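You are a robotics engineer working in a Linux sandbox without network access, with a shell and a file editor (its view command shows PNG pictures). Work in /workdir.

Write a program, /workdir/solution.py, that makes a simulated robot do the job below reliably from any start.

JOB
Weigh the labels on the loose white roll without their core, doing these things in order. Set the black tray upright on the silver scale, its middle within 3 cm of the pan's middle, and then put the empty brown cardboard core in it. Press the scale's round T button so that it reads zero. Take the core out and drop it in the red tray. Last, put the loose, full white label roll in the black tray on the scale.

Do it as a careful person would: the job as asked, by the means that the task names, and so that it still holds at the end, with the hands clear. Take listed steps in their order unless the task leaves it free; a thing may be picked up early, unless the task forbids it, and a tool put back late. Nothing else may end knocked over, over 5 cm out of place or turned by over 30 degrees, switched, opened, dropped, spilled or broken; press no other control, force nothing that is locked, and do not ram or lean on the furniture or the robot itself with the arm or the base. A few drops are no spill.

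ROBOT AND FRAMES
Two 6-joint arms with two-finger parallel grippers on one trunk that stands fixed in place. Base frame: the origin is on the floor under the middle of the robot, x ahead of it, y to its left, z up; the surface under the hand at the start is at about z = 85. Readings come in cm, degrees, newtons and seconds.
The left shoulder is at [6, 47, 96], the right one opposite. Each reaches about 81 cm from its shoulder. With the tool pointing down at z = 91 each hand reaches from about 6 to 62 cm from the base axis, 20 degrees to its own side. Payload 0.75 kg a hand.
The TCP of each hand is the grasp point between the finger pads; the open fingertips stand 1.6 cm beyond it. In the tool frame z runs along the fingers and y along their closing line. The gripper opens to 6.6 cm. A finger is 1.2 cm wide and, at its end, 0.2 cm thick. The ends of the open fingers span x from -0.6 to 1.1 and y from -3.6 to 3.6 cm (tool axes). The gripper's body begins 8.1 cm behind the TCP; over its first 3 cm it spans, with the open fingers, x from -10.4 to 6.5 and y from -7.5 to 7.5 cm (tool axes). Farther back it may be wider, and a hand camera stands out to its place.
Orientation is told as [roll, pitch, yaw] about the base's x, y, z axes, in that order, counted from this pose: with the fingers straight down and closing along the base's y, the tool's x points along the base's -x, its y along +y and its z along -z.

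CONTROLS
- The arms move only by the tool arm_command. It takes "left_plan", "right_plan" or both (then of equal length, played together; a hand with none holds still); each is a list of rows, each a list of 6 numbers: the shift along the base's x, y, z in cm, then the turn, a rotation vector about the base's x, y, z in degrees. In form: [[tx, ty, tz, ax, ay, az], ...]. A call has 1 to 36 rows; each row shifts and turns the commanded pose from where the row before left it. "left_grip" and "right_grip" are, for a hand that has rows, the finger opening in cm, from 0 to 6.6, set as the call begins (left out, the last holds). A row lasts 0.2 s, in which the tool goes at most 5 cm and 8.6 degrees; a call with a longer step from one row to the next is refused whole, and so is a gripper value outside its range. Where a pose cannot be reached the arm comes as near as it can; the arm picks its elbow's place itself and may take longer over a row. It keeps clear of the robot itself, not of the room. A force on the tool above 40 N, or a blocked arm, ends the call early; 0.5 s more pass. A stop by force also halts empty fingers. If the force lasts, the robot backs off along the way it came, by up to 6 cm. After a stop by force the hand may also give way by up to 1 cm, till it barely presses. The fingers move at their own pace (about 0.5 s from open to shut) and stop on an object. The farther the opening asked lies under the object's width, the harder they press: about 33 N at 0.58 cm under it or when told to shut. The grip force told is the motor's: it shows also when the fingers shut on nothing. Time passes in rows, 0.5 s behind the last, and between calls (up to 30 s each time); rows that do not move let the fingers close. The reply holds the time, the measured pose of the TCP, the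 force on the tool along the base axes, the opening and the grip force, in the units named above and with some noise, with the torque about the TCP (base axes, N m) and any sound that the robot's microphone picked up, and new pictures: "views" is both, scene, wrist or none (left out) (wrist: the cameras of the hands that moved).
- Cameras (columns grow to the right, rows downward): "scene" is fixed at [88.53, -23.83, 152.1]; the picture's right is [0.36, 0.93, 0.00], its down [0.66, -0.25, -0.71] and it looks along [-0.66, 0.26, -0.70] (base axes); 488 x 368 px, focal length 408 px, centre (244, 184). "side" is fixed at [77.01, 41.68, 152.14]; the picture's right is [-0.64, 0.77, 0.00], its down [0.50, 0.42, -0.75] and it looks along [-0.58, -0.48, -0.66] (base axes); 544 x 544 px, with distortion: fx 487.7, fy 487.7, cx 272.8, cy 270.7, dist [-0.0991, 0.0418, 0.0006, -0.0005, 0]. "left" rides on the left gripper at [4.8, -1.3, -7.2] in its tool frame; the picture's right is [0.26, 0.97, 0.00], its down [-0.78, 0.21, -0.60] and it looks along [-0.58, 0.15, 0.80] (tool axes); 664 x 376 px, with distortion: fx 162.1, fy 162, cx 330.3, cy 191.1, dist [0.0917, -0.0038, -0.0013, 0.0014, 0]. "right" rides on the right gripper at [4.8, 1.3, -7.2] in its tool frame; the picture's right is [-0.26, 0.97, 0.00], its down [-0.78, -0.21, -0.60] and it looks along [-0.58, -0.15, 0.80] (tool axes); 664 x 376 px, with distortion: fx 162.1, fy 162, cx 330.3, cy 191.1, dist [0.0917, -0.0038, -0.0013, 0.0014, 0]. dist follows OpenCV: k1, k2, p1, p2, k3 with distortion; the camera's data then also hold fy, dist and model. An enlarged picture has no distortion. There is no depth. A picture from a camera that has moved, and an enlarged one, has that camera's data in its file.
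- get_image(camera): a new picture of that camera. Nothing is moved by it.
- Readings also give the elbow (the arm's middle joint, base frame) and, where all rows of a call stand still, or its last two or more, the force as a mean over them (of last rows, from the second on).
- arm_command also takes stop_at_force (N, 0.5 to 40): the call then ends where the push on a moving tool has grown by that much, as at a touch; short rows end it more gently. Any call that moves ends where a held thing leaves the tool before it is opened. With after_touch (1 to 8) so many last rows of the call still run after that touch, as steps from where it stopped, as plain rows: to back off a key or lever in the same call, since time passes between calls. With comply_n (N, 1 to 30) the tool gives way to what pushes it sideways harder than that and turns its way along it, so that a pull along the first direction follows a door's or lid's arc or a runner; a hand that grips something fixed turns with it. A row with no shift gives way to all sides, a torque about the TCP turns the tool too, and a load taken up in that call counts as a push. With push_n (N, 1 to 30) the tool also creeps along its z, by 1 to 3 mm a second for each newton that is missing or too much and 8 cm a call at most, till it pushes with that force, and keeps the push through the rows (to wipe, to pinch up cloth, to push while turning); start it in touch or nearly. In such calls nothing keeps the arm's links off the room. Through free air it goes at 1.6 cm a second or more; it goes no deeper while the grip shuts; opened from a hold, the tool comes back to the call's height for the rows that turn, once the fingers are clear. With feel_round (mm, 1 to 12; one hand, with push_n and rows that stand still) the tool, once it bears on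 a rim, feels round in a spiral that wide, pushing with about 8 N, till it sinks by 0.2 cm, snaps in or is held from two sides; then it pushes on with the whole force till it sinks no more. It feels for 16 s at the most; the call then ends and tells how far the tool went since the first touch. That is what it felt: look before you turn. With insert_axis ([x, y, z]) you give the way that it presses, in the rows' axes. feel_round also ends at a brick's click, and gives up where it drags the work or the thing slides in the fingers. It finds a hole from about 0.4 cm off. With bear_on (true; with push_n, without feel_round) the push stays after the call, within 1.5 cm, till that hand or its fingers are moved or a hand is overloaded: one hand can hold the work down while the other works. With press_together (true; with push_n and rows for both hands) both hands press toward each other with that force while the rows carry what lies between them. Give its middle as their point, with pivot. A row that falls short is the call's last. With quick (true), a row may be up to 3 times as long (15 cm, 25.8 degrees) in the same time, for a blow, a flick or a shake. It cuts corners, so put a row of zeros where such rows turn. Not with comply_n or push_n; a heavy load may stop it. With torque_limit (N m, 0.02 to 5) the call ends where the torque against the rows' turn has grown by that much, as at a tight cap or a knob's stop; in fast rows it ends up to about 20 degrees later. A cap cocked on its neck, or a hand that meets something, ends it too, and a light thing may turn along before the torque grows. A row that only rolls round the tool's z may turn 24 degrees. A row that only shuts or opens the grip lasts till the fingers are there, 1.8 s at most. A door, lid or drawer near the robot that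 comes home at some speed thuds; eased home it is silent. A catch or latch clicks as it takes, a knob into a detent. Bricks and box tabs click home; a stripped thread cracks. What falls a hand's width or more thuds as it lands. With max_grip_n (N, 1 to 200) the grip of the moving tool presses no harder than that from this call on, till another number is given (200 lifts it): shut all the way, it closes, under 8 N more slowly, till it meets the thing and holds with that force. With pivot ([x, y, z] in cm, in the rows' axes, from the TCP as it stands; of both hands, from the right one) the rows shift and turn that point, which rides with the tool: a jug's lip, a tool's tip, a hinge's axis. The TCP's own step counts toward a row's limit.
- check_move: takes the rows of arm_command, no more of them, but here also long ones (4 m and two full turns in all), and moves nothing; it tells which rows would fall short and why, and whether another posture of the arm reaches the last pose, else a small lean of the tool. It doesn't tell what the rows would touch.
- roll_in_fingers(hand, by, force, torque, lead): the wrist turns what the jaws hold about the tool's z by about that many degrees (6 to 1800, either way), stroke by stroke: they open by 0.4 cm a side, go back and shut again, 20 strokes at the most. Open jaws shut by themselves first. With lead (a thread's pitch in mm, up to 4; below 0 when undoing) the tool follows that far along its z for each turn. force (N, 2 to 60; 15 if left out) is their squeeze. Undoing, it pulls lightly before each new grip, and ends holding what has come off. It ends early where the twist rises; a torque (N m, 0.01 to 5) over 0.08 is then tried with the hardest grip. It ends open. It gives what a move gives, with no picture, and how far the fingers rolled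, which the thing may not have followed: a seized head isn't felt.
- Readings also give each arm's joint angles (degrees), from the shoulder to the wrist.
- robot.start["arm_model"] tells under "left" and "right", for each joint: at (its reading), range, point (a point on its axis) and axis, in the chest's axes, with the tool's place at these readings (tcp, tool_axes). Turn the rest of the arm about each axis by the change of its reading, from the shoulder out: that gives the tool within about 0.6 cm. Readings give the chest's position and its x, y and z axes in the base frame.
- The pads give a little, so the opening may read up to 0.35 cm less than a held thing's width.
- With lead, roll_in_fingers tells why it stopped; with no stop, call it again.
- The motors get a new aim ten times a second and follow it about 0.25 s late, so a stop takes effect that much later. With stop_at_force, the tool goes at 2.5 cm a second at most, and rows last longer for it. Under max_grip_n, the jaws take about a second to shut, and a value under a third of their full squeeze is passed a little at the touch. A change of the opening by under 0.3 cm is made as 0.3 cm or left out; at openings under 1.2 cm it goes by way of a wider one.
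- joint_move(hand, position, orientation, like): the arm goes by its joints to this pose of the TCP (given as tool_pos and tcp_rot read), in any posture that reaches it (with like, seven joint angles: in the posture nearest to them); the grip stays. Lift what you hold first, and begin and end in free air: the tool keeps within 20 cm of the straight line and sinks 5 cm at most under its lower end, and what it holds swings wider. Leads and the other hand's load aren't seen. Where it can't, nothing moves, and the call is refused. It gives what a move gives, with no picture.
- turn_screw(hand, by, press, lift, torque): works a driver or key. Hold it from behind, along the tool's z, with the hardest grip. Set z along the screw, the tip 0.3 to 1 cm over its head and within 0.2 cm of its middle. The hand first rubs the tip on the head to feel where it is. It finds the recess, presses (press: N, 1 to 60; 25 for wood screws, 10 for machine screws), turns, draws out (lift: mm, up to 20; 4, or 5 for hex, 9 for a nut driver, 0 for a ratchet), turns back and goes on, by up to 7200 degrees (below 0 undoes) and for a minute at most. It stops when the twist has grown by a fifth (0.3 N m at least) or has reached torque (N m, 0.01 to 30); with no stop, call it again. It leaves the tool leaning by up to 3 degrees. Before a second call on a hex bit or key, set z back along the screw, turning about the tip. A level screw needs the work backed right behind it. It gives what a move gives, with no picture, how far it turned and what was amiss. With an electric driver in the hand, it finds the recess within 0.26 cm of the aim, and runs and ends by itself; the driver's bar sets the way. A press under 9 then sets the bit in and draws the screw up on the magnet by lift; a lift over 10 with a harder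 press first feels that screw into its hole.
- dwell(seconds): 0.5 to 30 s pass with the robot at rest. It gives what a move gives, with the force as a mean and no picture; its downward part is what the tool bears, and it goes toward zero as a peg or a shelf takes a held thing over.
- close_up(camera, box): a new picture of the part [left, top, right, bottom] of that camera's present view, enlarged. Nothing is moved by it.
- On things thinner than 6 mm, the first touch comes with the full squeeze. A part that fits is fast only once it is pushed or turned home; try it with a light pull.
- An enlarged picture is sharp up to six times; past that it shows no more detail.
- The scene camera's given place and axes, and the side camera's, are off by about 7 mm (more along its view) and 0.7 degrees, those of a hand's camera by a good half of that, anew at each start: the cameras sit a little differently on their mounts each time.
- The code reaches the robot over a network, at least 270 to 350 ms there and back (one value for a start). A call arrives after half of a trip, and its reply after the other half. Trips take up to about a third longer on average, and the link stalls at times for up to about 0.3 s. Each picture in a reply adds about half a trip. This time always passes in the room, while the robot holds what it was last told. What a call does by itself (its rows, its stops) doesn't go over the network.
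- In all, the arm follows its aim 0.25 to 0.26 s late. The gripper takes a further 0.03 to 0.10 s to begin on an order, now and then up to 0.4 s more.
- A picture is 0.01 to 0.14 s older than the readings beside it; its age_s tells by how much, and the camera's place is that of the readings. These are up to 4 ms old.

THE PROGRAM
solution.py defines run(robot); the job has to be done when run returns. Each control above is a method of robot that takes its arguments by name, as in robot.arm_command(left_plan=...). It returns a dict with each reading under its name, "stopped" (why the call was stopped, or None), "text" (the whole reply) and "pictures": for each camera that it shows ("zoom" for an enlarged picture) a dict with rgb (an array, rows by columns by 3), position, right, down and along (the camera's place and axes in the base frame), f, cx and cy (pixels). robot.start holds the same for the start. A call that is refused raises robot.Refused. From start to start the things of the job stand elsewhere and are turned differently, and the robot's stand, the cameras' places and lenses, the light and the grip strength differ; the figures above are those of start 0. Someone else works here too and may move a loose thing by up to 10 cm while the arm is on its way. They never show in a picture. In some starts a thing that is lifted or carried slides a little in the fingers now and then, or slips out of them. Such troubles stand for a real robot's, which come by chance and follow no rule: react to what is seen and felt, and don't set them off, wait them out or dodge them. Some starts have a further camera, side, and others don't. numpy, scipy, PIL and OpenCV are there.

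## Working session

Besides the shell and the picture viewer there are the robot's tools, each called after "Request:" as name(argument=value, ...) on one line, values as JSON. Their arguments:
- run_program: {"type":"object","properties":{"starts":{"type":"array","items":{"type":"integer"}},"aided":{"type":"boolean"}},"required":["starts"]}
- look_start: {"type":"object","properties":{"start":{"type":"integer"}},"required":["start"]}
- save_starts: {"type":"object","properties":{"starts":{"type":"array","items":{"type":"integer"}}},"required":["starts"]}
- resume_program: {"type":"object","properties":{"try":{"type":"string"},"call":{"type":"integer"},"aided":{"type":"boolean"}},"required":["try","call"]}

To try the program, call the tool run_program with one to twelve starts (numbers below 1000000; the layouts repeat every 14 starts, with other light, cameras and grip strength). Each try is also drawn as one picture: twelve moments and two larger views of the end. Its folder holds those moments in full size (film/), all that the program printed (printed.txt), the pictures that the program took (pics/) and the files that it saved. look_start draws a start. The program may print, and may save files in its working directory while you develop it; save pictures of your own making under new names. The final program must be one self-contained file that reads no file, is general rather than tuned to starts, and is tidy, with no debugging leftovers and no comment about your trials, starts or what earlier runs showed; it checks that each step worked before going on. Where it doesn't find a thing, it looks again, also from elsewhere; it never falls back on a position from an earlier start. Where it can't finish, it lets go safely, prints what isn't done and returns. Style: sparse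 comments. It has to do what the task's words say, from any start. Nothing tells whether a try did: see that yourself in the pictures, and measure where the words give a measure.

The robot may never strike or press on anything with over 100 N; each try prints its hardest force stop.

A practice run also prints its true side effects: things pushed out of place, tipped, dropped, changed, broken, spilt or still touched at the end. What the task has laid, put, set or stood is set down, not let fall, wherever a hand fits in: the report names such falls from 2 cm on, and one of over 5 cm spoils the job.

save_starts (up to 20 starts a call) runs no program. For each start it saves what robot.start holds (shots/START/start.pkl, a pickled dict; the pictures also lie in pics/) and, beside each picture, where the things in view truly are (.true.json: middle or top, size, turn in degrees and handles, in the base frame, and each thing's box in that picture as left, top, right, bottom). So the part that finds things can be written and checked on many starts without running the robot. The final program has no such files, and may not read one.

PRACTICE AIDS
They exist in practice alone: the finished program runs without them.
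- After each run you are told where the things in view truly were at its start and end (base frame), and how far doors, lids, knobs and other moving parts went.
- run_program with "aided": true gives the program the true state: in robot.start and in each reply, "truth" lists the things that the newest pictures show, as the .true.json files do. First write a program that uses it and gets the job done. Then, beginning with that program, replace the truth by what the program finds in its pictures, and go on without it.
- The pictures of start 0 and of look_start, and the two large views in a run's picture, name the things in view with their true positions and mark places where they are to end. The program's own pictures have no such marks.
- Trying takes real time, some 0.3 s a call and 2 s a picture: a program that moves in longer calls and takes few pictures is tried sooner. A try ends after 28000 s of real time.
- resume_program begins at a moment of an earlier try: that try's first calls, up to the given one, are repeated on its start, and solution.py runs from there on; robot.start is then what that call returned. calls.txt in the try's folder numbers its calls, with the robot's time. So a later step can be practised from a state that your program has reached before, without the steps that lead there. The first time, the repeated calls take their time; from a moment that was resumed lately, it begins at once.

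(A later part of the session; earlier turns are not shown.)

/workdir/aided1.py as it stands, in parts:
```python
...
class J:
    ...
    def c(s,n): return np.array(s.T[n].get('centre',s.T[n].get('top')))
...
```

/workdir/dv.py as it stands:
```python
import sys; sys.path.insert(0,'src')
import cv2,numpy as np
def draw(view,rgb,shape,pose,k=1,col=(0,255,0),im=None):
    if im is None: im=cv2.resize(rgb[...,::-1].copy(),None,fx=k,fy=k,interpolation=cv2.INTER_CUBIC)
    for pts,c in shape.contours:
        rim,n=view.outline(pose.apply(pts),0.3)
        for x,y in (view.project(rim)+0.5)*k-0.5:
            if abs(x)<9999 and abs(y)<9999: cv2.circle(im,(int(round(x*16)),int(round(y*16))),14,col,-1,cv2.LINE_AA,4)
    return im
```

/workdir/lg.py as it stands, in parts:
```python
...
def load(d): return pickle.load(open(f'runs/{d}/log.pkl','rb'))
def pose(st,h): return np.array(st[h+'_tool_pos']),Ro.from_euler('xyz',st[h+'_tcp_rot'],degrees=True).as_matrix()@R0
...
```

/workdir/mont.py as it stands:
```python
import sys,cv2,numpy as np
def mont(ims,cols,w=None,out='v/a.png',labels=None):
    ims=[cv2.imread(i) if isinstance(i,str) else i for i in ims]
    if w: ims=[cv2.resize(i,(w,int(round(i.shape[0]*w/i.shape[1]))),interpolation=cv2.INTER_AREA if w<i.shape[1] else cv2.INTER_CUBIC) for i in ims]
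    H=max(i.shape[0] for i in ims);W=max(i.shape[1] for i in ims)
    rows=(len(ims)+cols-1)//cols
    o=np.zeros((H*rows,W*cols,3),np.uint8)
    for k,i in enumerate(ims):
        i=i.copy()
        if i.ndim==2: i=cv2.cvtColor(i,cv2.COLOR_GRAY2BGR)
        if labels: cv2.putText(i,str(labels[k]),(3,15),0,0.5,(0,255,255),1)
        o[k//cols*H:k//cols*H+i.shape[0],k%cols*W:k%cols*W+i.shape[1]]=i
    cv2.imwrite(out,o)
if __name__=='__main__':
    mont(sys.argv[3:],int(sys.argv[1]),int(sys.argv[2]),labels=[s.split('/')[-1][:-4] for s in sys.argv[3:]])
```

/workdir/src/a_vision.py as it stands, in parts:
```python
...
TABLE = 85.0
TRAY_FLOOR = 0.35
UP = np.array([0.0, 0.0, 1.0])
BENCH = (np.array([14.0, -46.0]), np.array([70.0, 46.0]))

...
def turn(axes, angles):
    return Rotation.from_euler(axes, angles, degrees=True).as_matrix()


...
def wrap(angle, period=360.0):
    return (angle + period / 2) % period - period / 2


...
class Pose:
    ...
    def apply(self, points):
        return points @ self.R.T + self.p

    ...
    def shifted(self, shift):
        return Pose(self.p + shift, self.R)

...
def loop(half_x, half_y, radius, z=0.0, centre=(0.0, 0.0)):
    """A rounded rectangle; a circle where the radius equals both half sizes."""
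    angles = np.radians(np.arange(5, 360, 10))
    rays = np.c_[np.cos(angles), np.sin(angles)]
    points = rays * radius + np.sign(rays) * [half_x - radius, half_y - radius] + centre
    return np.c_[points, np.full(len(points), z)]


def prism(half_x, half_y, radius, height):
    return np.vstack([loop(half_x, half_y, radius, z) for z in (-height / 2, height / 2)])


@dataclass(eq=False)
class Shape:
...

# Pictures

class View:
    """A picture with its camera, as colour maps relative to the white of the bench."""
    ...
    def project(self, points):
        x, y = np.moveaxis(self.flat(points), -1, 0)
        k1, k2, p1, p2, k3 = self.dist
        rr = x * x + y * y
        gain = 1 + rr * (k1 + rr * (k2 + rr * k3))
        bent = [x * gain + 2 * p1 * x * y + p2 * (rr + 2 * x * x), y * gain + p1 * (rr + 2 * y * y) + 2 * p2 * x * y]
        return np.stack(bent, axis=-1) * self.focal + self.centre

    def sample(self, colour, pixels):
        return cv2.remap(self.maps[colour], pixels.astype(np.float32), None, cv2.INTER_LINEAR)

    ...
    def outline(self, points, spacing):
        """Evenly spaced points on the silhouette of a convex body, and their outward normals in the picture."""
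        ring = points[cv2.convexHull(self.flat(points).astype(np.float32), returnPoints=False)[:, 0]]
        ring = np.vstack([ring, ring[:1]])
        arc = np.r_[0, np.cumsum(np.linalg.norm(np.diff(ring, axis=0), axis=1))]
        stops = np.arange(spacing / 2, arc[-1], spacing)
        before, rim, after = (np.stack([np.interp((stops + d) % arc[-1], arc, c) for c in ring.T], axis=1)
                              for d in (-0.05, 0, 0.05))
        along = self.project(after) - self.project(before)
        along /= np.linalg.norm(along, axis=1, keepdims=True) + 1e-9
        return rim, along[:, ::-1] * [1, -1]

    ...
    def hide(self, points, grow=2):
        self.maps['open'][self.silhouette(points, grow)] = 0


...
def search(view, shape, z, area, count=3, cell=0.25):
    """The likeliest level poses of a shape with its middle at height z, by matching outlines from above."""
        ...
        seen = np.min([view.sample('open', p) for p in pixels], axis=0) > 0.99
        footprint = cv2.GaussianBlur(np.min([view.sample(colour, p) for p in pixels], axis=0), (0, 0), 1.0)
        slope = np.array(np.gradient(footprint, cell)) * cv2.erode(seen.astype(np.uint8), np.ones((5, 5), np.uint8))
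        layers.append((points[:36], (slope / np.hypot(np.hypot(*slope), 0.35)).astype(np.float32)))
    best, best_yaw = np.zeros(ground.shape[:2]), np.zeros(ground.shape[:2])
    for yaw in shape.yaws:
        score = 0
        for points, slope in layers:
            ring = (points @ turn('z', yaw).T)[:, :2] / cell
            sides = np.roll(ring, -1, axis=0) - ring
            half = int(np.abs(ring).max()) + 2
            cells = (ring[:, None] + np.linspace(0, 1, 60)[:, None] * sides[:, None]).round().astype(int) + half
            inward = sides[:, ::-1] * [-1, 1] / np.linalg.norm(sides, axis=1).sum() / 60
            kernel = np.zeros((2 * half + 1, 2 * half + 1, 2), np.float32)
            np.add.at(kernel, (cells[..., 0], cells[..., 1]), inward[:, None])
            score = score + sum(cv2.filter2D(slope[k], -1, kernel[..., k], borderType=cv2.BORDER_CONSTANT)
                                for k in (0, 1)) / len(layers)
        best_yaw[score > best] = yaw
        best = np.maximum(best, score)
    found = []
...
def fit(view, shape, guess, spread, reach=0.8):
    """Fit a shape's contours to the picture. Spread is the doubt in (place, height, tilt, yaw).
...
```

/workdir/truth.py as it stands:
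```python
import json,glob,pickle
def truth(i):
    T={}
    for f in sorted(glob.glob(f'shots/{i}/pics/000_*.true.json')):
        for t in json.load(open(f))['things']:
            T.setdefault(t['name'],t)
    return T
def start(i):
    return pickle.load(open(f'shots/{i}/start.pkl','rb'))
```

View /workdir/v/a.png

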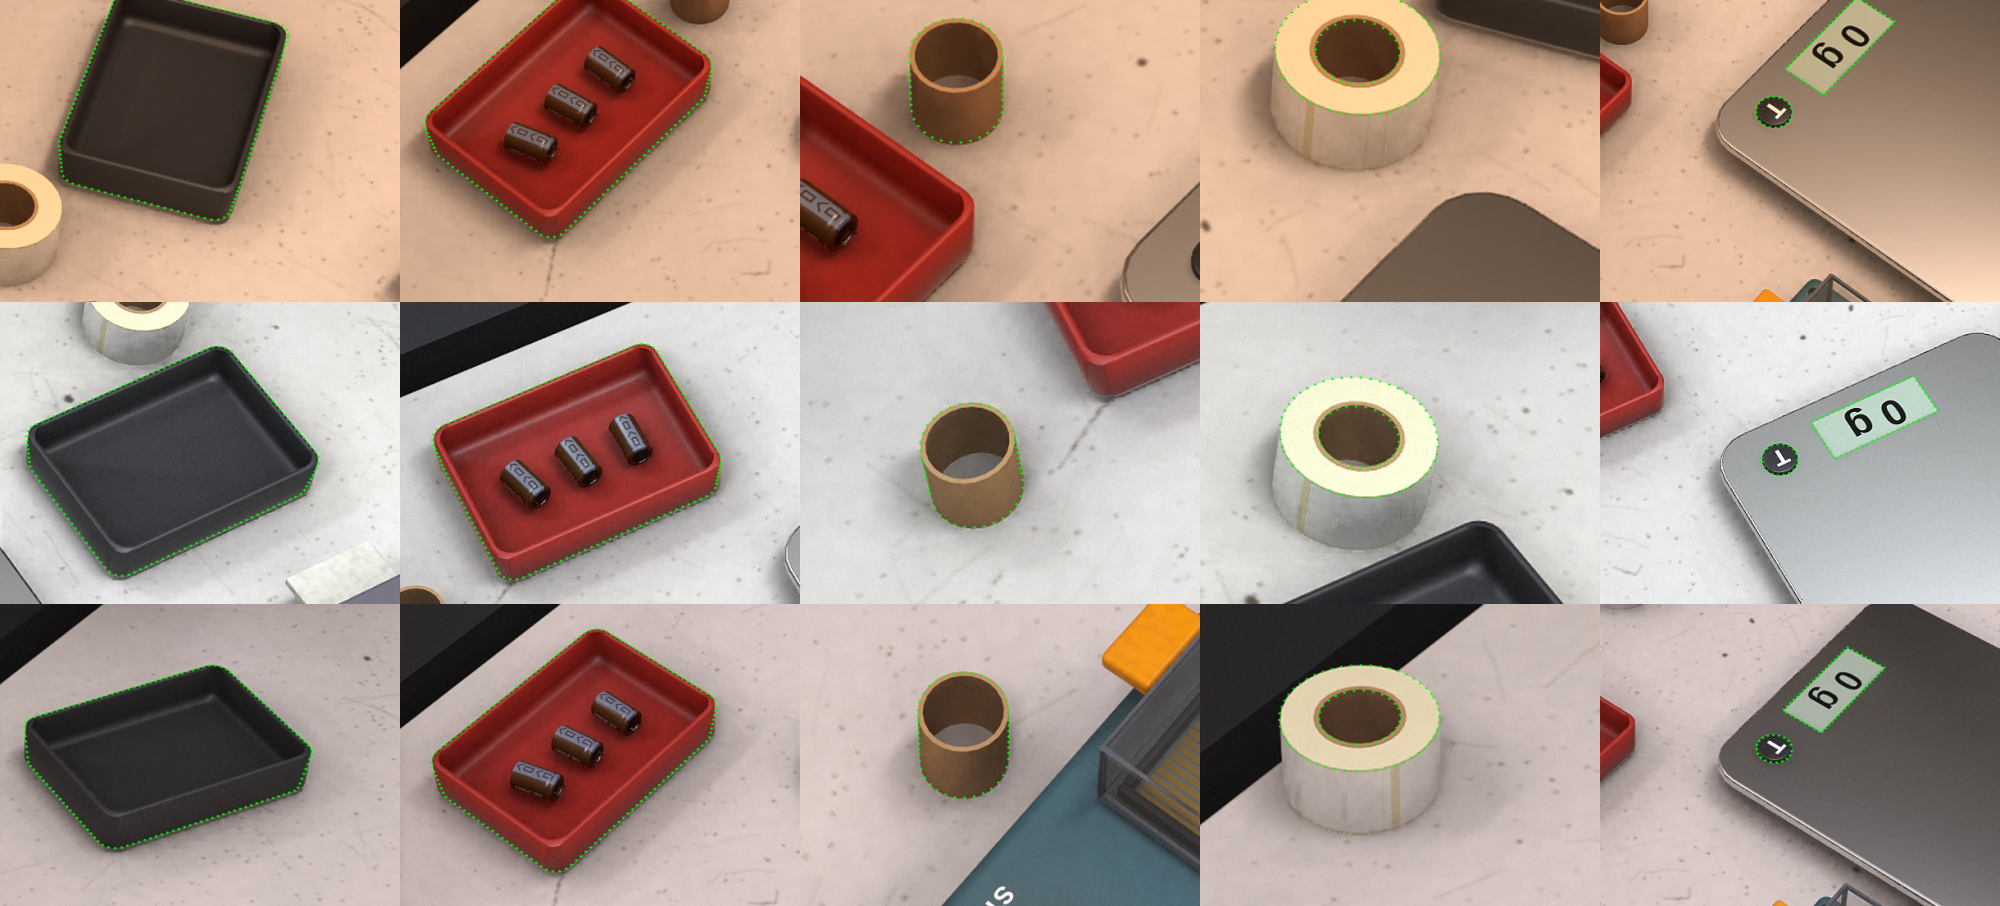

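```bash
cd /workdir && python3 - <<'E'
import re
s=open('src/a_vision.py').read()
a=s.index('@dataclass(eq=False)'); b=s.index('# Pictures')
s=s[:a]+'''def finger(side, opening, length):
    """Corners, in the tool frame, of the wedge that ends a finger."""
    return np.array([[x, side * (opening / 2 + y), 1.6 - up] for up in (0, length)
                     for x in (-0.25 - 0.17 * up, 0.73 + 0.2 * up) for y in (0, 0.22 + 0.43 * up)])


@dataclass(eq=False)
class Shape:
    """A thing's half sizes and its convex contours, each with the colour that is stronger inside it."""
    name: str
    half: tuple
    corner: float
    contours: list
    yaws: range = range(1)
    hollow: bool = False

    def beyond(self, pose, points):
        """How far points lie outside the footprint; negative within it."""
        q = np.abs((points - pose.p) @ turn('z', pose.yaw))[..., :2] - self.half[:2] + self.corner
        return np.linalg.norm(np.maximum(q, 0), axis=-1) + np.minimum(q.max(axis=-1), 0) - self.corner

    def distance(self, pose, points):
        across, above = self.beyond(pose, points), points[..., 2] - pose.p[2] - self.half[2]
        if self.hollow:
            across = np.maximum(across, -across - WALL)
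        return np.hypot(np.maximum(across, 0), np.maximum(above, 0)) + np.minimum(np.maximum(across, above), 0)


BUTTON = np.array([-8.6, -5.5, 1.2])
DISPLAY = np.array([-8.6, 0.0, 0.95])
DISPLAY_HALF = np.array([1.22, 3.0])
PAN = np.array([1.8, 0.0, 0.9])
TRAY_HULL = np.vstack([loop(5.5, 4.0, 0.8, 1.0), loop(5.35, 3.85, 0.8, -0.95)])

TRAY = Shape('black tray', (5.5, 4.0, 1.1), 0.8, [(TRAY_HULL, 'dark')], range(0, 180, 10), True)
BIN = Shape('red tray', (5.5, 4.0, 1.1), 0.8, [(TRAY_HULL, 'red')], range(0, 180, 10), True)
CORE = Shape('core', (1.39, 1.39, 1.3), 1.39, [(np.vstack([ring(1.39, 1.3), ring(1.39, -1.3)]), 'brown')])
ROLL = Shape('label roll', (2.4, 2.4, 1.3), 2.4, [(ring(2.4, 1.3), 'cream'), (ring(1.25, 1.3), 'dark')])
SCALE = Shape('scale', (11.0, 8.5, 0.9), 2.0,
              [(ring(0.9, 1.1, BUTTON[:2]), 'dark'), (loop(*DISPLAY_HALF, 0.02, DISPLAY[2], DISPLAY[:2]), 'green')],
              range(-90, 91, 6))


'''+s[b:]
a=s.index('def prism'); b=s.index('def finger')
s=s[:a]+'''def ring(radius, z, centre=(0.0, 0.0)):
    return loop(radius, radius, radius, z, centre)


'''+s[b:]
s=s.replace('"""A rounded rectangle; a circle where the radius equals both half sizes."""','"""A rounded rectangle."""')
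s=s.replace('TRAY_FLOOR = 0.35\n','TRAY_FLOOR = 0.35\nWALL = 0.25\n')
s=s.replace("ring = points[cv2","hull = points[cv2").replace("ring = np.vstack([ring, ring[:1]])","hull = np.vstack([hull, hull[:1]])").replace("np.diff(ring, axis=0)","np.diff(hull, axis=0)").replace("for c in ring.T","for c in hull.T")
s=s.replace("ring = (points @ turn('z', yaw).T)[:, :2] / cell","rim = (points @ turn('z', yaw).T)[:, :2] / cell").replace("np.roll(ring, -1, axis=0) - ring","np.roll(rim, -1, axis=0) - rim").replace("np.abs(ring).max()","np.abs(rim).max()").replace("cells = (ring[:, None]","cells = (rim[:, None]")
open('src/a_vision.py','w').write(s)
E
cat > t3.py <<'E'
from dv import *
from a_vision import *
from lg import load,pose
from mont import mont
np.set_printoptions(precision=2,suppress=True,linewidth=220)
def calib(view,tool,gap):
    tips=Shape('',None,0,[(finger(s,gap,2.3),'dark') for s in(-1,1)])
    rim,normal=(np.vstack(v) for v in zip(*(view.outline(tool.apply(p),0.25) for p,_ in tips.contours)))
    shifts=np.mgrid[-1.5:1.6:.2,-1.5:1.6:.2,-1.5:1.6:.3].reshape(3,-1).T
    px=view.project(rim+shifts[:,None])
    sc=np.clip(view.sample('dark',px-2*normal)-view.sample('dark',px+2*normal),-1,1).mean(1)
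    p,s=fit(view,tips,tool.shifted(shifts[sc.argmax()]),(1,1,.2,.2),0.4)
    return (tool.p-p.p)@tool.R,s,sc.max(),tips,p
if __name__=='__main__':
  ims=[]
  for d in ('005_start4','005_start9','005_start15','003_start0'):
    L=load(d)
    for h in('left','right'):
      for r in [L[0]]+[r for r in L if r['tag']=='gap'][:1]:
        pic=r['pictures'][h]; v=View(pic); tool=Pose(*pose(r['state'],h)); g=r['state'][h+'_finger_gap']
        o,s,sc,tips,p=calib(v,tool,g); print(d,h,r['tag'],o,round(s,2),round(sc,2),v.white)
        im=draw(v,pic['rgb'],tips,p); ims.append(draw(v,pic['rgb'],Shape('',None,0,[(finger(s,g,8),'dark') for s in(-1,1)]),p,col=(0,0,255),im=im))
  mont(ims,4,500)
E
python3 t3.py
```

```text
005_start4 left start [ 0.13 -0.13 -0.45] 0.64 0.59 [194.81 182.53 164.74]
005_start4 left gap [ 0.1  -0.09 -0.39] 0.69 0.72 [193.55 181.23 163.57]
005_start4 right start [ 0.36  0.28 -1.03] 0.68 0.68 [201.87 183.42 163.35]
005_start4 right gap [ 0.39  0.29 -1.02] 0.72 0.69 [211.86 192.63 172.36]
005_start9 left start [ 0.11  0.2  -0.11] 0.67 0.63 [216.49 199.09 186.02]
005_start9 left gap [ 0.09  0.22 -0.05] 0.72 0.71 [200.16 183.67 170.97]
005_start9 right start [-0.73 -0.29  0.58] 0.56 0.67 [237.66 226.61 219.98]
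005_start9 right gap [-0.7  -0.31  0.57] 0.68 0.72 [241.14 229.75 223.52]
005_start15 left start [-0.56  0.28  0.54] 0.71 0.66 [194.82 191.29 194.8 ]
005_start15 left gap [-0.55  0.26  0.52] 0.72 0.69 [187.5  184.76 189.95]
005_start15 right start [-0.17  0.05  0.47] 0.74 0.67 [192.24 182.63 182.68]
005_start15 right gap [-0.23  0.02  0.43] 0.72 0.7 [205.72 194.71 193.93]
003_start0 left start [ 0.72  0.08 -0.41] 0.7 0.6 [209.21 195.03 180.33]
003_start0 right start [ 0.24 -0.49 -0.3 ] 0.66 0.63 [208.95 196.58 182.78]
```

View /workdir/v/a.png

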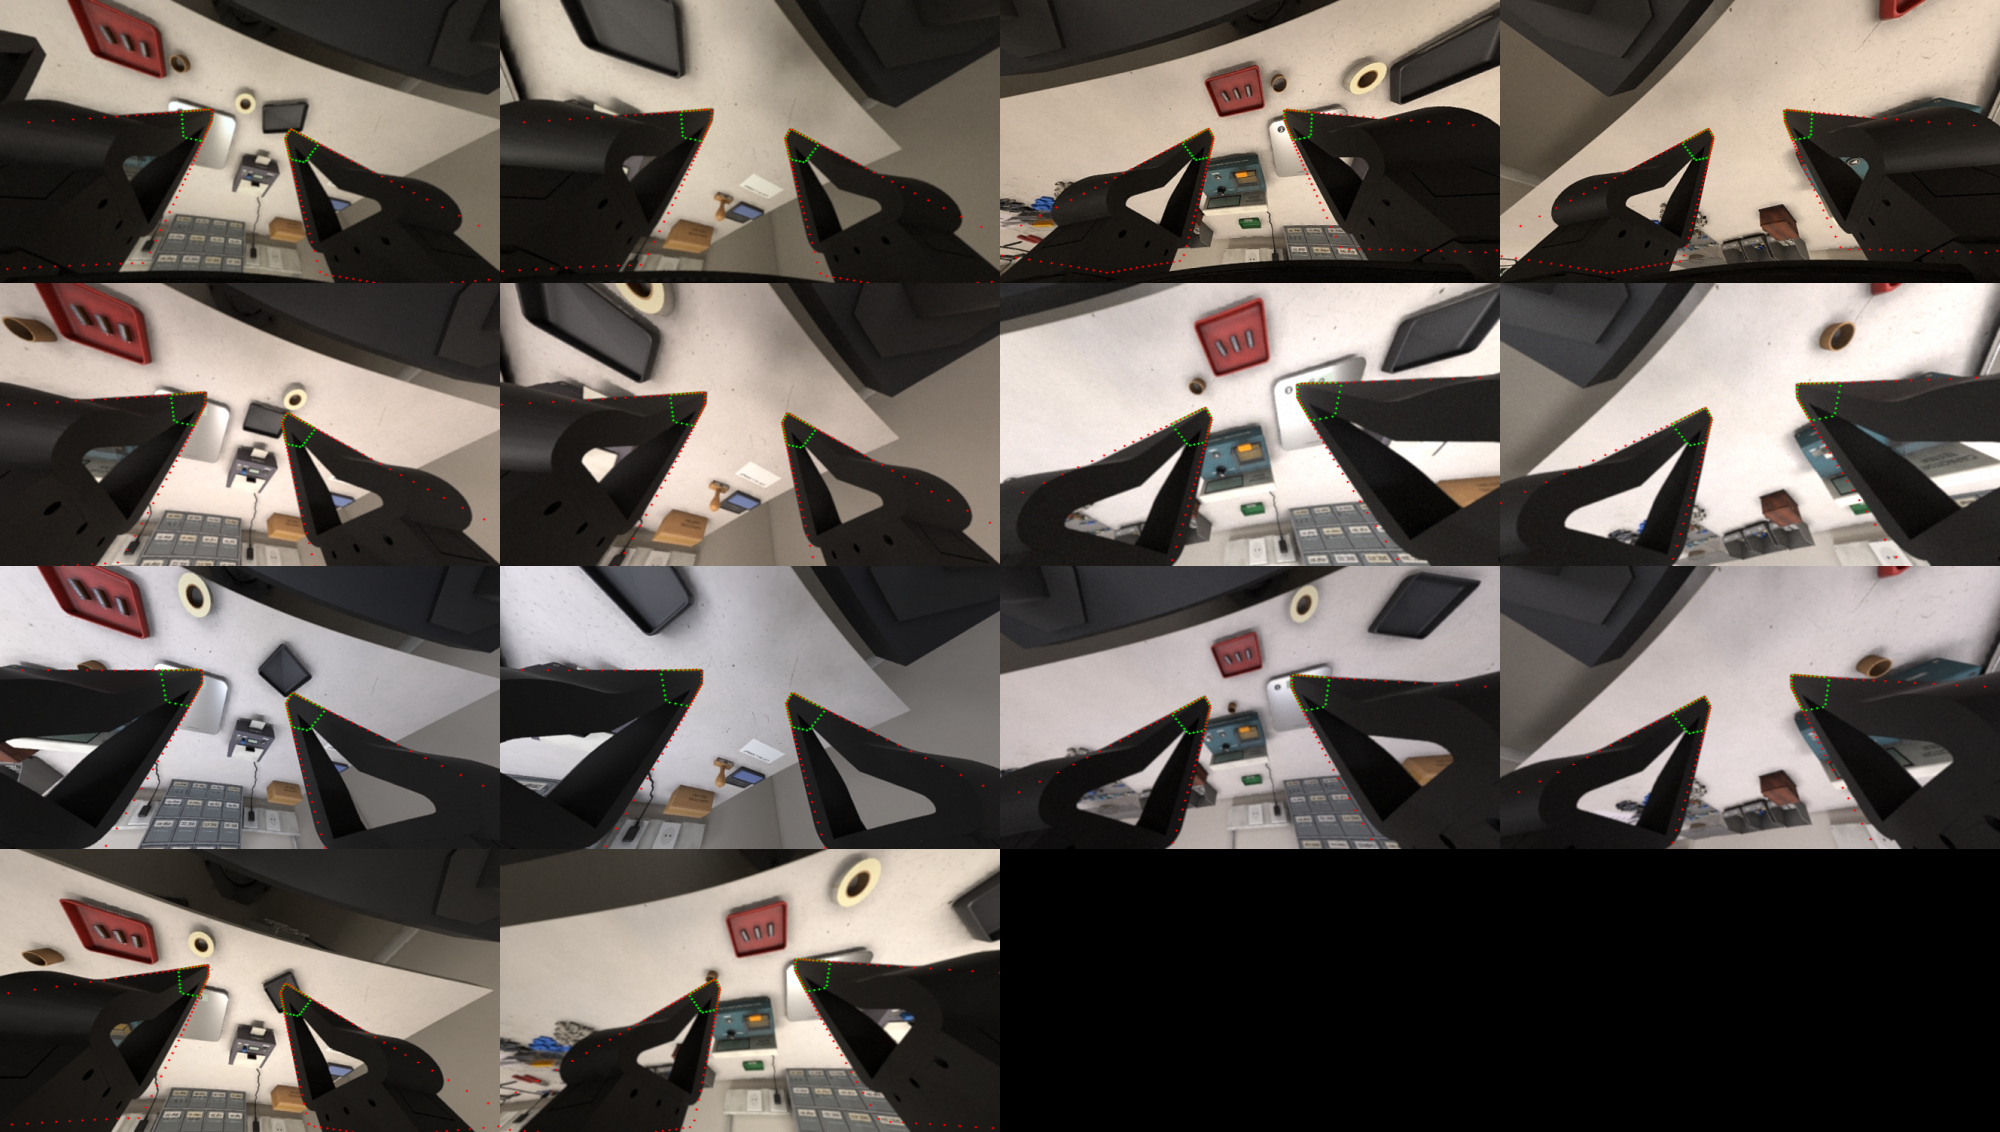

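```bash
cd /workdir && cat > t4.py <<'E'
from t3 import *
L=load('003_start0'); M={};W={}
for h in('left','right'):
    v=View(L[0]['pictures'][h]); M[h]=calib(v,Pose(*pose(L[0]['state'],h)),6.6)[0]; W[h]=v.white
N={TRAY:'weighing tray',BIN:'reject tray',CORE:'empty label core',ROLL:'spare label roll',SCALE:'parts scale'}
want={'tray':[TRAY],'trayput':[TRAY,SCALE],'core':[CORE],'coreput':[TRAY,CORE],'btn':[SCALE],'core2':[CORE],'coredrop':[BIN],'roll':[ROLL],'rollput':[TRAY,ROLL]}
ims=[];lab=[]
for r in L:
    k=r['tag'].split('_')[0]
    if k not in want or not r.get('pictures'): continue
    h=list(r['pictures'])[0]; pic=r['pictures'][h]; tool=Pose(*pose(r['state'],h)); g=r['state'][h+'_finger_gap']
    v=View(pic,W[h],tool.R@M[h])
    for s in(-1,1): v.hide(tool.apply(finger(s,g,8)),3)
    im=pic['rgb'][...,::-1].copy(); out=''
    for sh in want[k]:
        t=r['T'][N[sh]]; c=np.array(t['centre'])
        C=search(v,sh,c[2],(c[:2]-18,c[:2]+18),2)
        if not C: out+=f' {sh.name} none'; continue
        R=[(sc,)+fit(v,sh,p,(2,.8,5,10),1.0) for sc,p in C]; sc,p,s=max(R,key=lambda a:a[2])
        out+=f' | {sh.name} sc {sc:.2f} sh {s:.2f} {p.p-c} tilt {p.tilt:.1f} yaw {wrap(p.yaw-t["yaw"],90) if len(sh.yaws)>1 else 0:.1f}'
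        draw(v,None,sh,p,im=im)
    print(r['tag'],out); ims.append(im[20:330,130:560]); lab.append(r['tag'])
mont(ims[:24],6,330,labels=lab); mont(ims[24:],6,330,labels=lab[24:],out='v/b.png')
E
python3 t4.py
```

```text
tray_10  | black tray sc 0.65 sh 0.92 [-0.04  0.04 -0.48] tilt 3.9 yaw 1.4
tray_5  | black tray sc 0.76 sh 0.93 [-0.21  0.11 -0.25] tilt 1.9 yaw 0.1
tray_2  | black tray sc 0.61 sh 0.97 [-0.24  0.02 -0.23] tilt 1.4 yaw -0.4
tray_0  | black tray sc 0.42 sh 0.94 [-0.27 -0.07 -0.29] tilt 1.2 yaw -1.3
tray_shut  | black tray sc 0.39 sh 0.44 [ 1.34 -2.68 -0.18] tilt 2.6 yaw -5.3
tray_lift  | black tray sc 0.35 sh 0.44 [ 1.59 -2.45 -0.08] tilt 4.7 yaw -6.2
trayput_4  | black tray sc 0.37 sh 0.30 [  3.38 -14.84  -0.76] tilt 4.7 yaw 22.6 | scale sc 0.42 sh 0.29 [ 9.21 -6.08 -0.16] tilt 3.5 yaw 27.7
trayput_2  | black tray sc 0.40 sh 0.49 [  6.21 -15.7   -0.05] tilt 6.4 yaw -25.6 | scale sc 0.49 sh 0.23 [10.08  1.51 -0.8 ] tilt 3.2 yaw -16.0
trayput_0  | black tray sc 0.40 sh 0.44 [ 4.53 -8.04  0.02] tilt 4.3 yaw 1.1 | scale sc 0.48 sh 0.55 [ 3.38 -5.65  0.3 ] tilt 2.8 yaw -26.9
trayput_open  | black tray sc 0.32 sh 0.40 [ 2.99 15.46  0.3 ] tilt 2.2 yaw 30.4 | scale sc 0.49 sh 0.61 [ 5.49 -5.22  0.48] tilt 3.0 yaw -34.4
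trayput_off  | black tray sc 0.56 sh 0.35 [  0.74 -11.05   0.16] tilt 1.7 yaw 28.2 | scale sc 0.46 sh 0.36 [ 5.26 -0.79  1.45] tilt 9.2 yaw 9.7
core_10  | core sc 0.94 sh 1.00 [ 0.39  0.41 -0.95] tilt 4.9 yaw 0.0
core_5  | core sc 0.92 sh 1.00 [ 0.83 -0.35 -0.75] tilt 4.5 yaw 0.0
core_2  | core sc 0.90 sh 1.00 [ 0.85 -0.56 -0.61] tilt 4.2 yaw 0.0
core_0  | core sc 0.54 sh 1.00 [ 0.81 -0.77 -0.44] tilt 4.0 yaw 0.0
core_shut  core none
core_lift  core none
coreput_4  | black tray sc 0.53 sh 0.81 [ 0.23 -0.52 -0.68] tilt 0.8 yaw -4.2 core none
coreput_2  | black tray sc 0.43 sh 0.77 [ 0.44 -0.57 -0.9 ] tilt 3.8 yaw -3.8 core none
coreput_0  | black tray sc 0.35 sh 0.52 [-0.17 -0.72 -0.3 ] tilt 2.8 yaw -0.2 core none
coreput_open  | black tray sc 0.38 sh 0.70 [ 0.25 -1.   -0.25] tilt 4.7 yaw -2.6 | core sc 0.57 sh 0.86 [ 0.39 -0.61  0.1 ] tilt 5.7 yaw 0.0
coreput_off  | black tray sc 0.52 sh 0.84 [ 0.23 -0.59 -0.29] tilt 5.0 yaw -3.6 | core sc 0.59 sh 0.91 [ 0.46 -0.3  -0.11] tilt 5.1 yaw 0.0
btn_6  | scale sc 0.60 sh 0.35 [ 0.37 -6.45 -0.02] tilt 7.8 yaw -12.3
btn_2  | scale sc 0.67 sh 0.40 [15.77 -8.01 -0.5 ] tilt 9.0 yaw -7.4
btn_0  | scale sc 0.50 sh 0.32 [15.36 -8.   -0.15] tilt 6.9 yaw -8.0
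btn_off  | scale sc 0.60 sh 0.35 [-0.19 -6.38  0.47] tilt 3.2 yaw -12.5
core2_10  | core sc 0.80 sh 0.93 [ 0.44  0.76 -1.94] tilt 7.4 yaw 0.0
core2_5  | core sc 0.93 sh 0.79 [ 0.6  -0.2  -0.73] tilt 5.7 yaw 0.0
core2_2  | core sc 0.68 sh 0.79 [ 0.66 -0.4  -0.22] tilt 6.9 yaw 0.0
core2_0  | core sc 0.47 sh 0.82 [ 0.6  -0.62 -0.32] tilt 7.0 yaw 0.0
core2_shut  core none
core2_lift  core none
coredrop_4  | red tray sc 0.43 sh 0.63 [ 0.75 -0.51 -0.52] tilt 4.4 yaw -6.1
coredrop_2  | red tray sc 0.21 sh 0.66 [ 0.96 -0.8  -0.26] tilt 1.9 yaw -6.5
coredrop_0  red tray none
coredrop_open  red tray none
coredrop_off  | red tray sc 0.37 sh 0.81 [ 0.88 -0.5  -0.47] tilt 3.4 yaw -6.4
roll_10  | label roll sc 0.98 sh 0.82 [ 0.06 -0.46  0.04] tilt 1.8 yaw 0.0
roll_5  | label roll sc 0.98 sh 0.85 [-0.14 -0.48  0.  ] tilt 1.6 yaw 0.0
roll_2  | label roll sc 0.97 sh 0.91 [-0.17 -0.5  -0.01] tilt 1.6 yaw 0.0
roll_0  | label roll sc 0.85 sh 1.00 [-0.22 -0.54 -0.  ] tilt 1.3 yaw 0.0
roll_shut  | label roll sc 0.62 sh 0.94 [-0.05 -0.82 -0.05] tilt 1.5 yaw 0.0
roll_lift  | label roll sc 0.64 sh 0.94 [-0.04 -0.64 -0.05] tilt 1.4 yaw 0.0
rollput_4  | black tray sc 0.65 sh 0.67 [-0.05 -0.28 -0.34] tilt 2.7 yaw -3.0 | label roll sc 0.62 sh 0.94 [ 0.26 -0.66 -0.09] tilt 1.4 yaw 0.0
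rollput_2  | black tray sc 0.60 sh 0.71 [-0.08 -0.22 -0.05] tilt 4.7 yaw -3.2 | label roll sc 0.64 sh 0.94 [ 0.22 -0.71 -0.09] tilt 1.6 yaw 0.0
rollput_0  | black tray sc 0.53 sh 0.48 [-0.41  0.3  -0.26] tilt 3.4 yaw 2.7 | label roll sc 0.63 sh 0.94 [ 0.16 -0.7  -0.1 ] tilt 1.2 yaw 0.0
rollput_open  | black tray sc 0.50 sh 0.50 [-0.64 -0.34 -0.05] tilt 3.9 yaw 9.5 | label roll sc 0.77 sh 1.00 [-0.08 -0.49 -0.02] tilt 1.3 yaw 0.0
rollput_off  | black tray sc 0.58 sh 0.46 [-1.11 -0.12  0.29] tilt 4.3 yaw -3.0 | label roll sc 0.85 sh 0.99 [-0.07 -0.38  0.02] tilt 1.5 yaw 0.0
```

View /workdir/v/a.png

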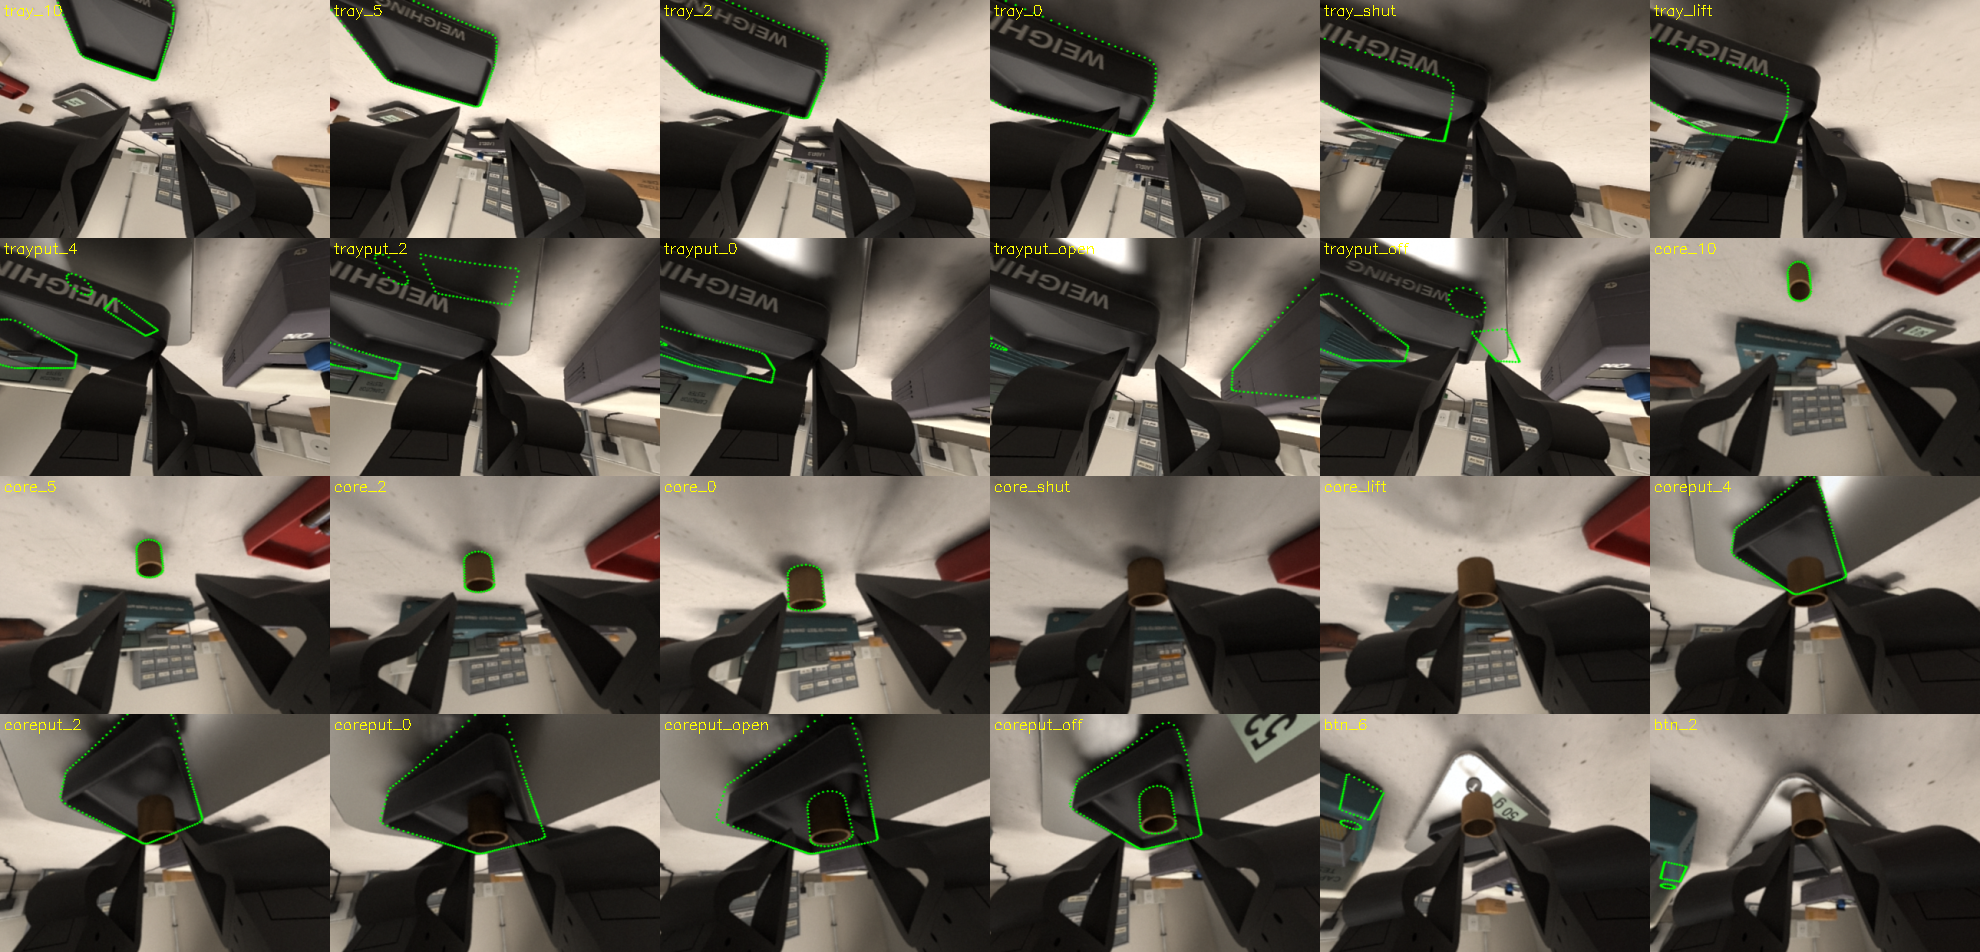

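View /workdir/v/b.png

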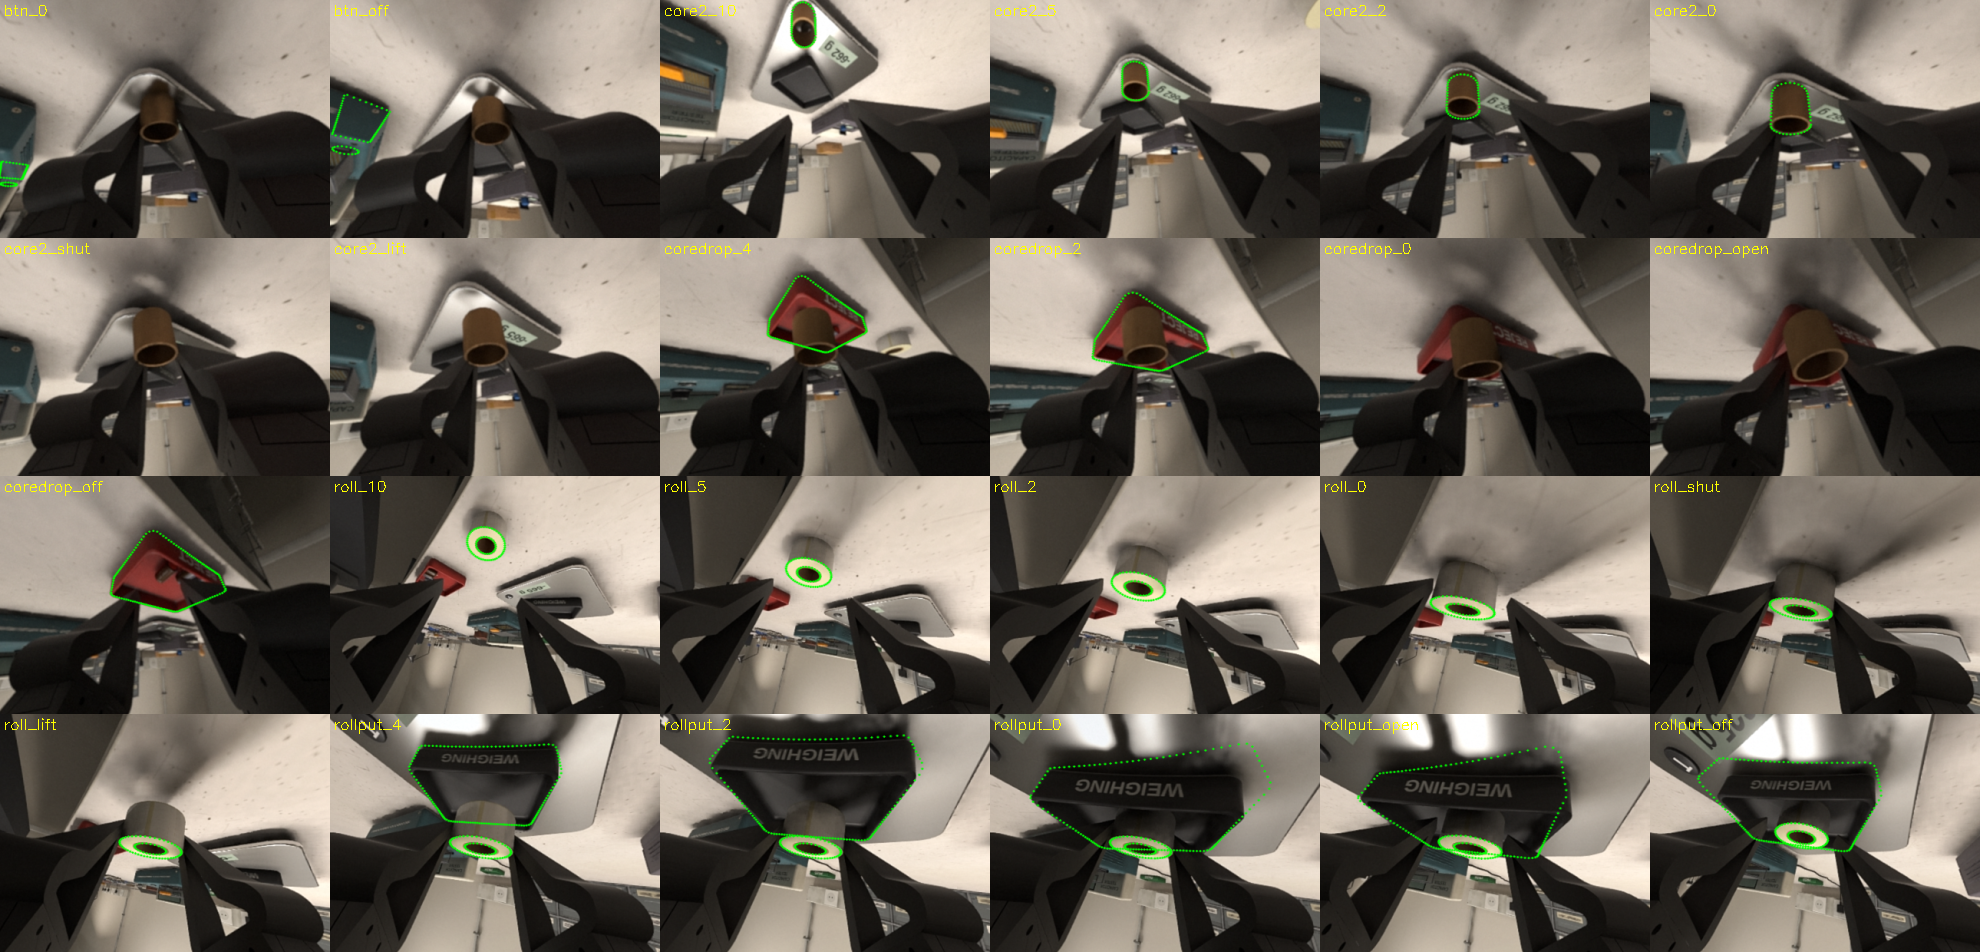

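```bash
cd /workdir && cat > t5.py <<'E'
from lg import *
from truth import *
for d in ('005_start4','005_start9','005_start15'):
    L=load(d); print([(r['state']['left_finger_gap'],r['state']['right_finger_gap'],r['state']['left_gripper_force']) for r in L if r['tag']=='gap'])
L=load('003_start0')
print([(r['left_finger_gap'],r['left_gripper_force']) for r in L if 'left_finger_gap' in r and r['left_finger_gap']<1])
print(L[0]['arm_model']['left']['point'],L[0]['arm_model']['left']['range'])
print([r['text'] for r in L if r['tag']=='press'][-1])
def box(t):
    c=np.array(t['centre']); s=np.array(t['size'][:2]); s=s[::-1] if abs(abs(t['yaw'])-90)<5 else s
    return [round(float(v),1) for v in (c[0]-s[0]/2,c[0]+s[0]/2,c[1]-s[1]/2,c[1]+s[1]/2,t['foot_top_z'][1])]
for i in range(14):
    T=truth(i); f=lambda n:[round(v) for v in T[n]['centre'][:2]]
    print(i,'sc',f('parts scale'),'tray',f('weighing tray'),round(T['weighing tray']['yaw']),'roll',f('spare label roll'),'core',f('empty label core'),'tester',box(T['capacitor tester']),'printer',box(T['label printer']))
print({k:v for k,v in T['tester cover'].items() if k!='box'})
E
python3 t5.py
```

```text
[(6.59, 6.59, 0.1), (4.51, 4.51, 0.1), (2.51, 2.51, 0.1), (0.0, 0.0, 26.0)]
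[(6.6, 6.6, 0.0), (4.5, 4.5, 0.2), (2.5, 2.5, 0.1), (0.0, 0.0, 25.8)]
[(6.6, 6.6, 0.0), (4.5, 4.5, 0.0), (2.5, 2.5, 0.0), (0.0, 0.0, 22.4)]
[(0.17, 33.1), (0.17, 32.5), (0.17, 33.1), (0.17, 32.7), (0.17, 32.3), (0.17, 32.9), (0.17, 32.3), (0.17, 32.7), (0.17, 32.2), (0.17, 33.2), (0.17, 33.1)]
[[6.0, 47.0, -4.8], [6.0, 47.0, 0.0], [6.0, 47.0, 0.0], [12.83, 35.05, 27.31], [22.72, 17.74, 28.95], [27.67, 9.09, 29.78], [27.6, 9.19, 19.3]] [[-175.0, 175.0], [-104.0, 70.0], [0.0, 0.0], [2.0, 178.0], [-175.0, 175.0], [-105.0, 126.0], [-175.0, 175.0]]
clock: 110.0
left_tool_pos: [24.08, 31.75, 106.87]
left_tcp_rot: [-0.3, -12.1, -39.6]
left_force: [1.0, -0.5, -0.1]
left_torque: [-0.01, -0.02, 0.0]
left_finger_gap: 2.48
left_gripper_force: 0.0
left_joint angles: [39.9, -31.3, 0.0, 118.1, 0.3, 81.1, 0.2]
left_elbow: [-1.98, 53.71, 124.71]
right_tool_pos: [44.48, -5.7, 88.74]
right_tcp_rot: [-0.2, -21.1, 47.1]
right_force: [3.7, 2.7, 18.9]
right_torque: [-0.3, 0.53, 0.08]
right_finger_gap: 2.69
right_gripper_force: 8.5
right_joint angles: [47.1, 32.7, 0.0, 78.1, -0.3, 48.1, 0.1]
right_elbow: [20.4, -31.5, 118.01]
right joints allow a turn about the tool's z of: [170.0, -170.0]
chest position: [-0.03, -0.02, 96.01]
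chest axes: [[1.0, 0.0, 0.0003], [0.0, 1.0, 0.0001], [-0.0003, -0.0001, 1.0]]Traceback (most recent call last):
  File "/workdir/t5.py", line 14, in <module>
    print(i,'sc',f('parts scale'),'tray',f('weighing tray'),round(T['weighing tray']['yaw']),'roll',f('spare label roll'),'core',f('empty label core'),'tester',box(T['capacitor tester']),'printer',box(T['label printer']))
                                                                                                                                                                                                         ~^^^^^^^^^^^^^^^^^
KeyError: 'label printer'
```

```bash
cd /workdir && cat > t5.py <<'E'
from truth import *
import numpy as np
def box(t):
    if t is None: return None
    c=np.array(t['centre']); s=np.array(t['size'][:2]); s=s[::-1] if abs(abs(t['yaw'])-90)<5 else s
    return [round(float(v),1) for v in (c[0]-s[0]/2,c[0]+s[0]/2,c[1]-s[1]/2,c[1]+s[1]/2,t['foot_top_z'][1])]
for i in range(14):
    T={}
    for k in (42,28,14,0): T.update(truth(i+k))
    f=lambda n:[round(v) for v in T[n]['centre'][:2]]
    print(i,'sc',f('parts scale'),'tray',f('weighing tray'),round(T['weighing tray']['yaw']),'roll',f('spare label roll'),'core',f('empty label core'),'tester',box(T.get('capacitor tester')),'printer',box(T.get('label printer')))
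print({k:v for k,v in T['tester cover'].items() if k!='box'}, list(T))
E
python3 t5.py
```

```text
0 sc [53, 0] tray [38, 23] -135 roll [31, 1] core [42, -27] tester [52.5, 69.5, -35.0, -13.0, 95.0] printer None
1 sc [48, 0] tray [31, 21] -115 roll [24, 1] core [43, -21] tester [47.5, 64.5, -35.0, -13.0, 95.0] printer [46.7, 65.5, 13.5, 26.5, 90.5]
2 sc [48, 0] tray [37, 26] -135 roll [32, 3] core [43, -18] tester [47.5, 64.5, -35.0, -13.0, 95.0] printer [46.7, 65.5, 13.5, 26.5, 90.5]
3 sc [48, 0] tray [37, 29] 36 roll [26, 4] core [41, -24] tester [47.5, 64.5, -35.0, -13.0, 95.0] printer [46.7, 65.5, 13.5, 26.5, 90.5]
4 sc [48, 0] tray [34, 20] -69 roll [32, 9] core [29, -5] tester [47.5, 64.5, -35.0, -13.0, 95.0] printer [46.7, 65.5, 13.5, 26.5, 90.5]
5 sc [48, 0] tray [34, 20] -136 roll [23, 2] core [31, -26] tester [47.5, 64.5, -35.0, -13.0, 95.0] printer None
6 sc [53, -5] tray [40, 25] -34 roll [34, 6] core [42, -30] tester [52.5, 69.5, -40.0, -18.0, 95.0] printer None
7 sc [48, 0] tray [30, 22] 11 roll [23, 12] core [42, -28] tester [47.5, 64.5, -35.0, -13.0, 95.0] printer [46.7, 65.5, 13.5, 26.5, 90.5]
8 sc [48, 0] tray [37, 29] 37 roll [24, 11] core [39, -28] tester [47.5, 64.5, -35.0, -13.0, 95.0] printer None
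9 sc [48, 0] tray [38, 18] -90 roll [30, 22] core [34, -24] tester [47.5, 64.5, -35.0, -13.0, 95.0] printer [46.7, 65.5, 13.5, 26.5, 90.5]
10 sc [48, 5] tray [34, 25] 45 roll [32, 6] core [38, -12] tester [47.5, 64.5, -30.0, -8.0, 95.0] printer [46.7, 65.5, 18.5, 31.5, 90.5]
11 sc [48, 0] tray [37, 28] 74 roll [26, 9] core [30, -23] tester [47.5, 64.5, -35.0, -13.0, 95.0] printer [46.7, 65.5, 13.5, 26.5, 90.5]
12 sc [53, 5] tray [34, 13] 136 roll [32, 28] core [46, -23] tester None printer [51.7, 70.5, 18.5, 31.5, 90.5]
13 sc [53, 5] tray [41, 31] -137 roll [40, 18] core [47, -22] tester None printer [51.7, 70.5, 18.5, 31.5, 90.5]
{'name': 'tester cover', 'centre': [56.4, -12.8, 92.0], 'handles': [[52.8, -12.8, 92.3]], 'moves': 'turns', 'axis': [0.0, 1.0, 0.0], 'pivot': [61.3, -12.8, 90.4], 'now': -0.0, 'shut_open': [0.0, 100.0]} ['weighing tray', 'parts scale pan', 'empty label core', 'parts scale tare button', 'reject tray', 'spare label roll', '1000 microfarad 16 volt radial capacitor', 'tester cover', 'tester start key', 'tester switch', 'printer switch', 'parts scale', 'print key', 'tester dial', 'label printer', 'printer lid']
```

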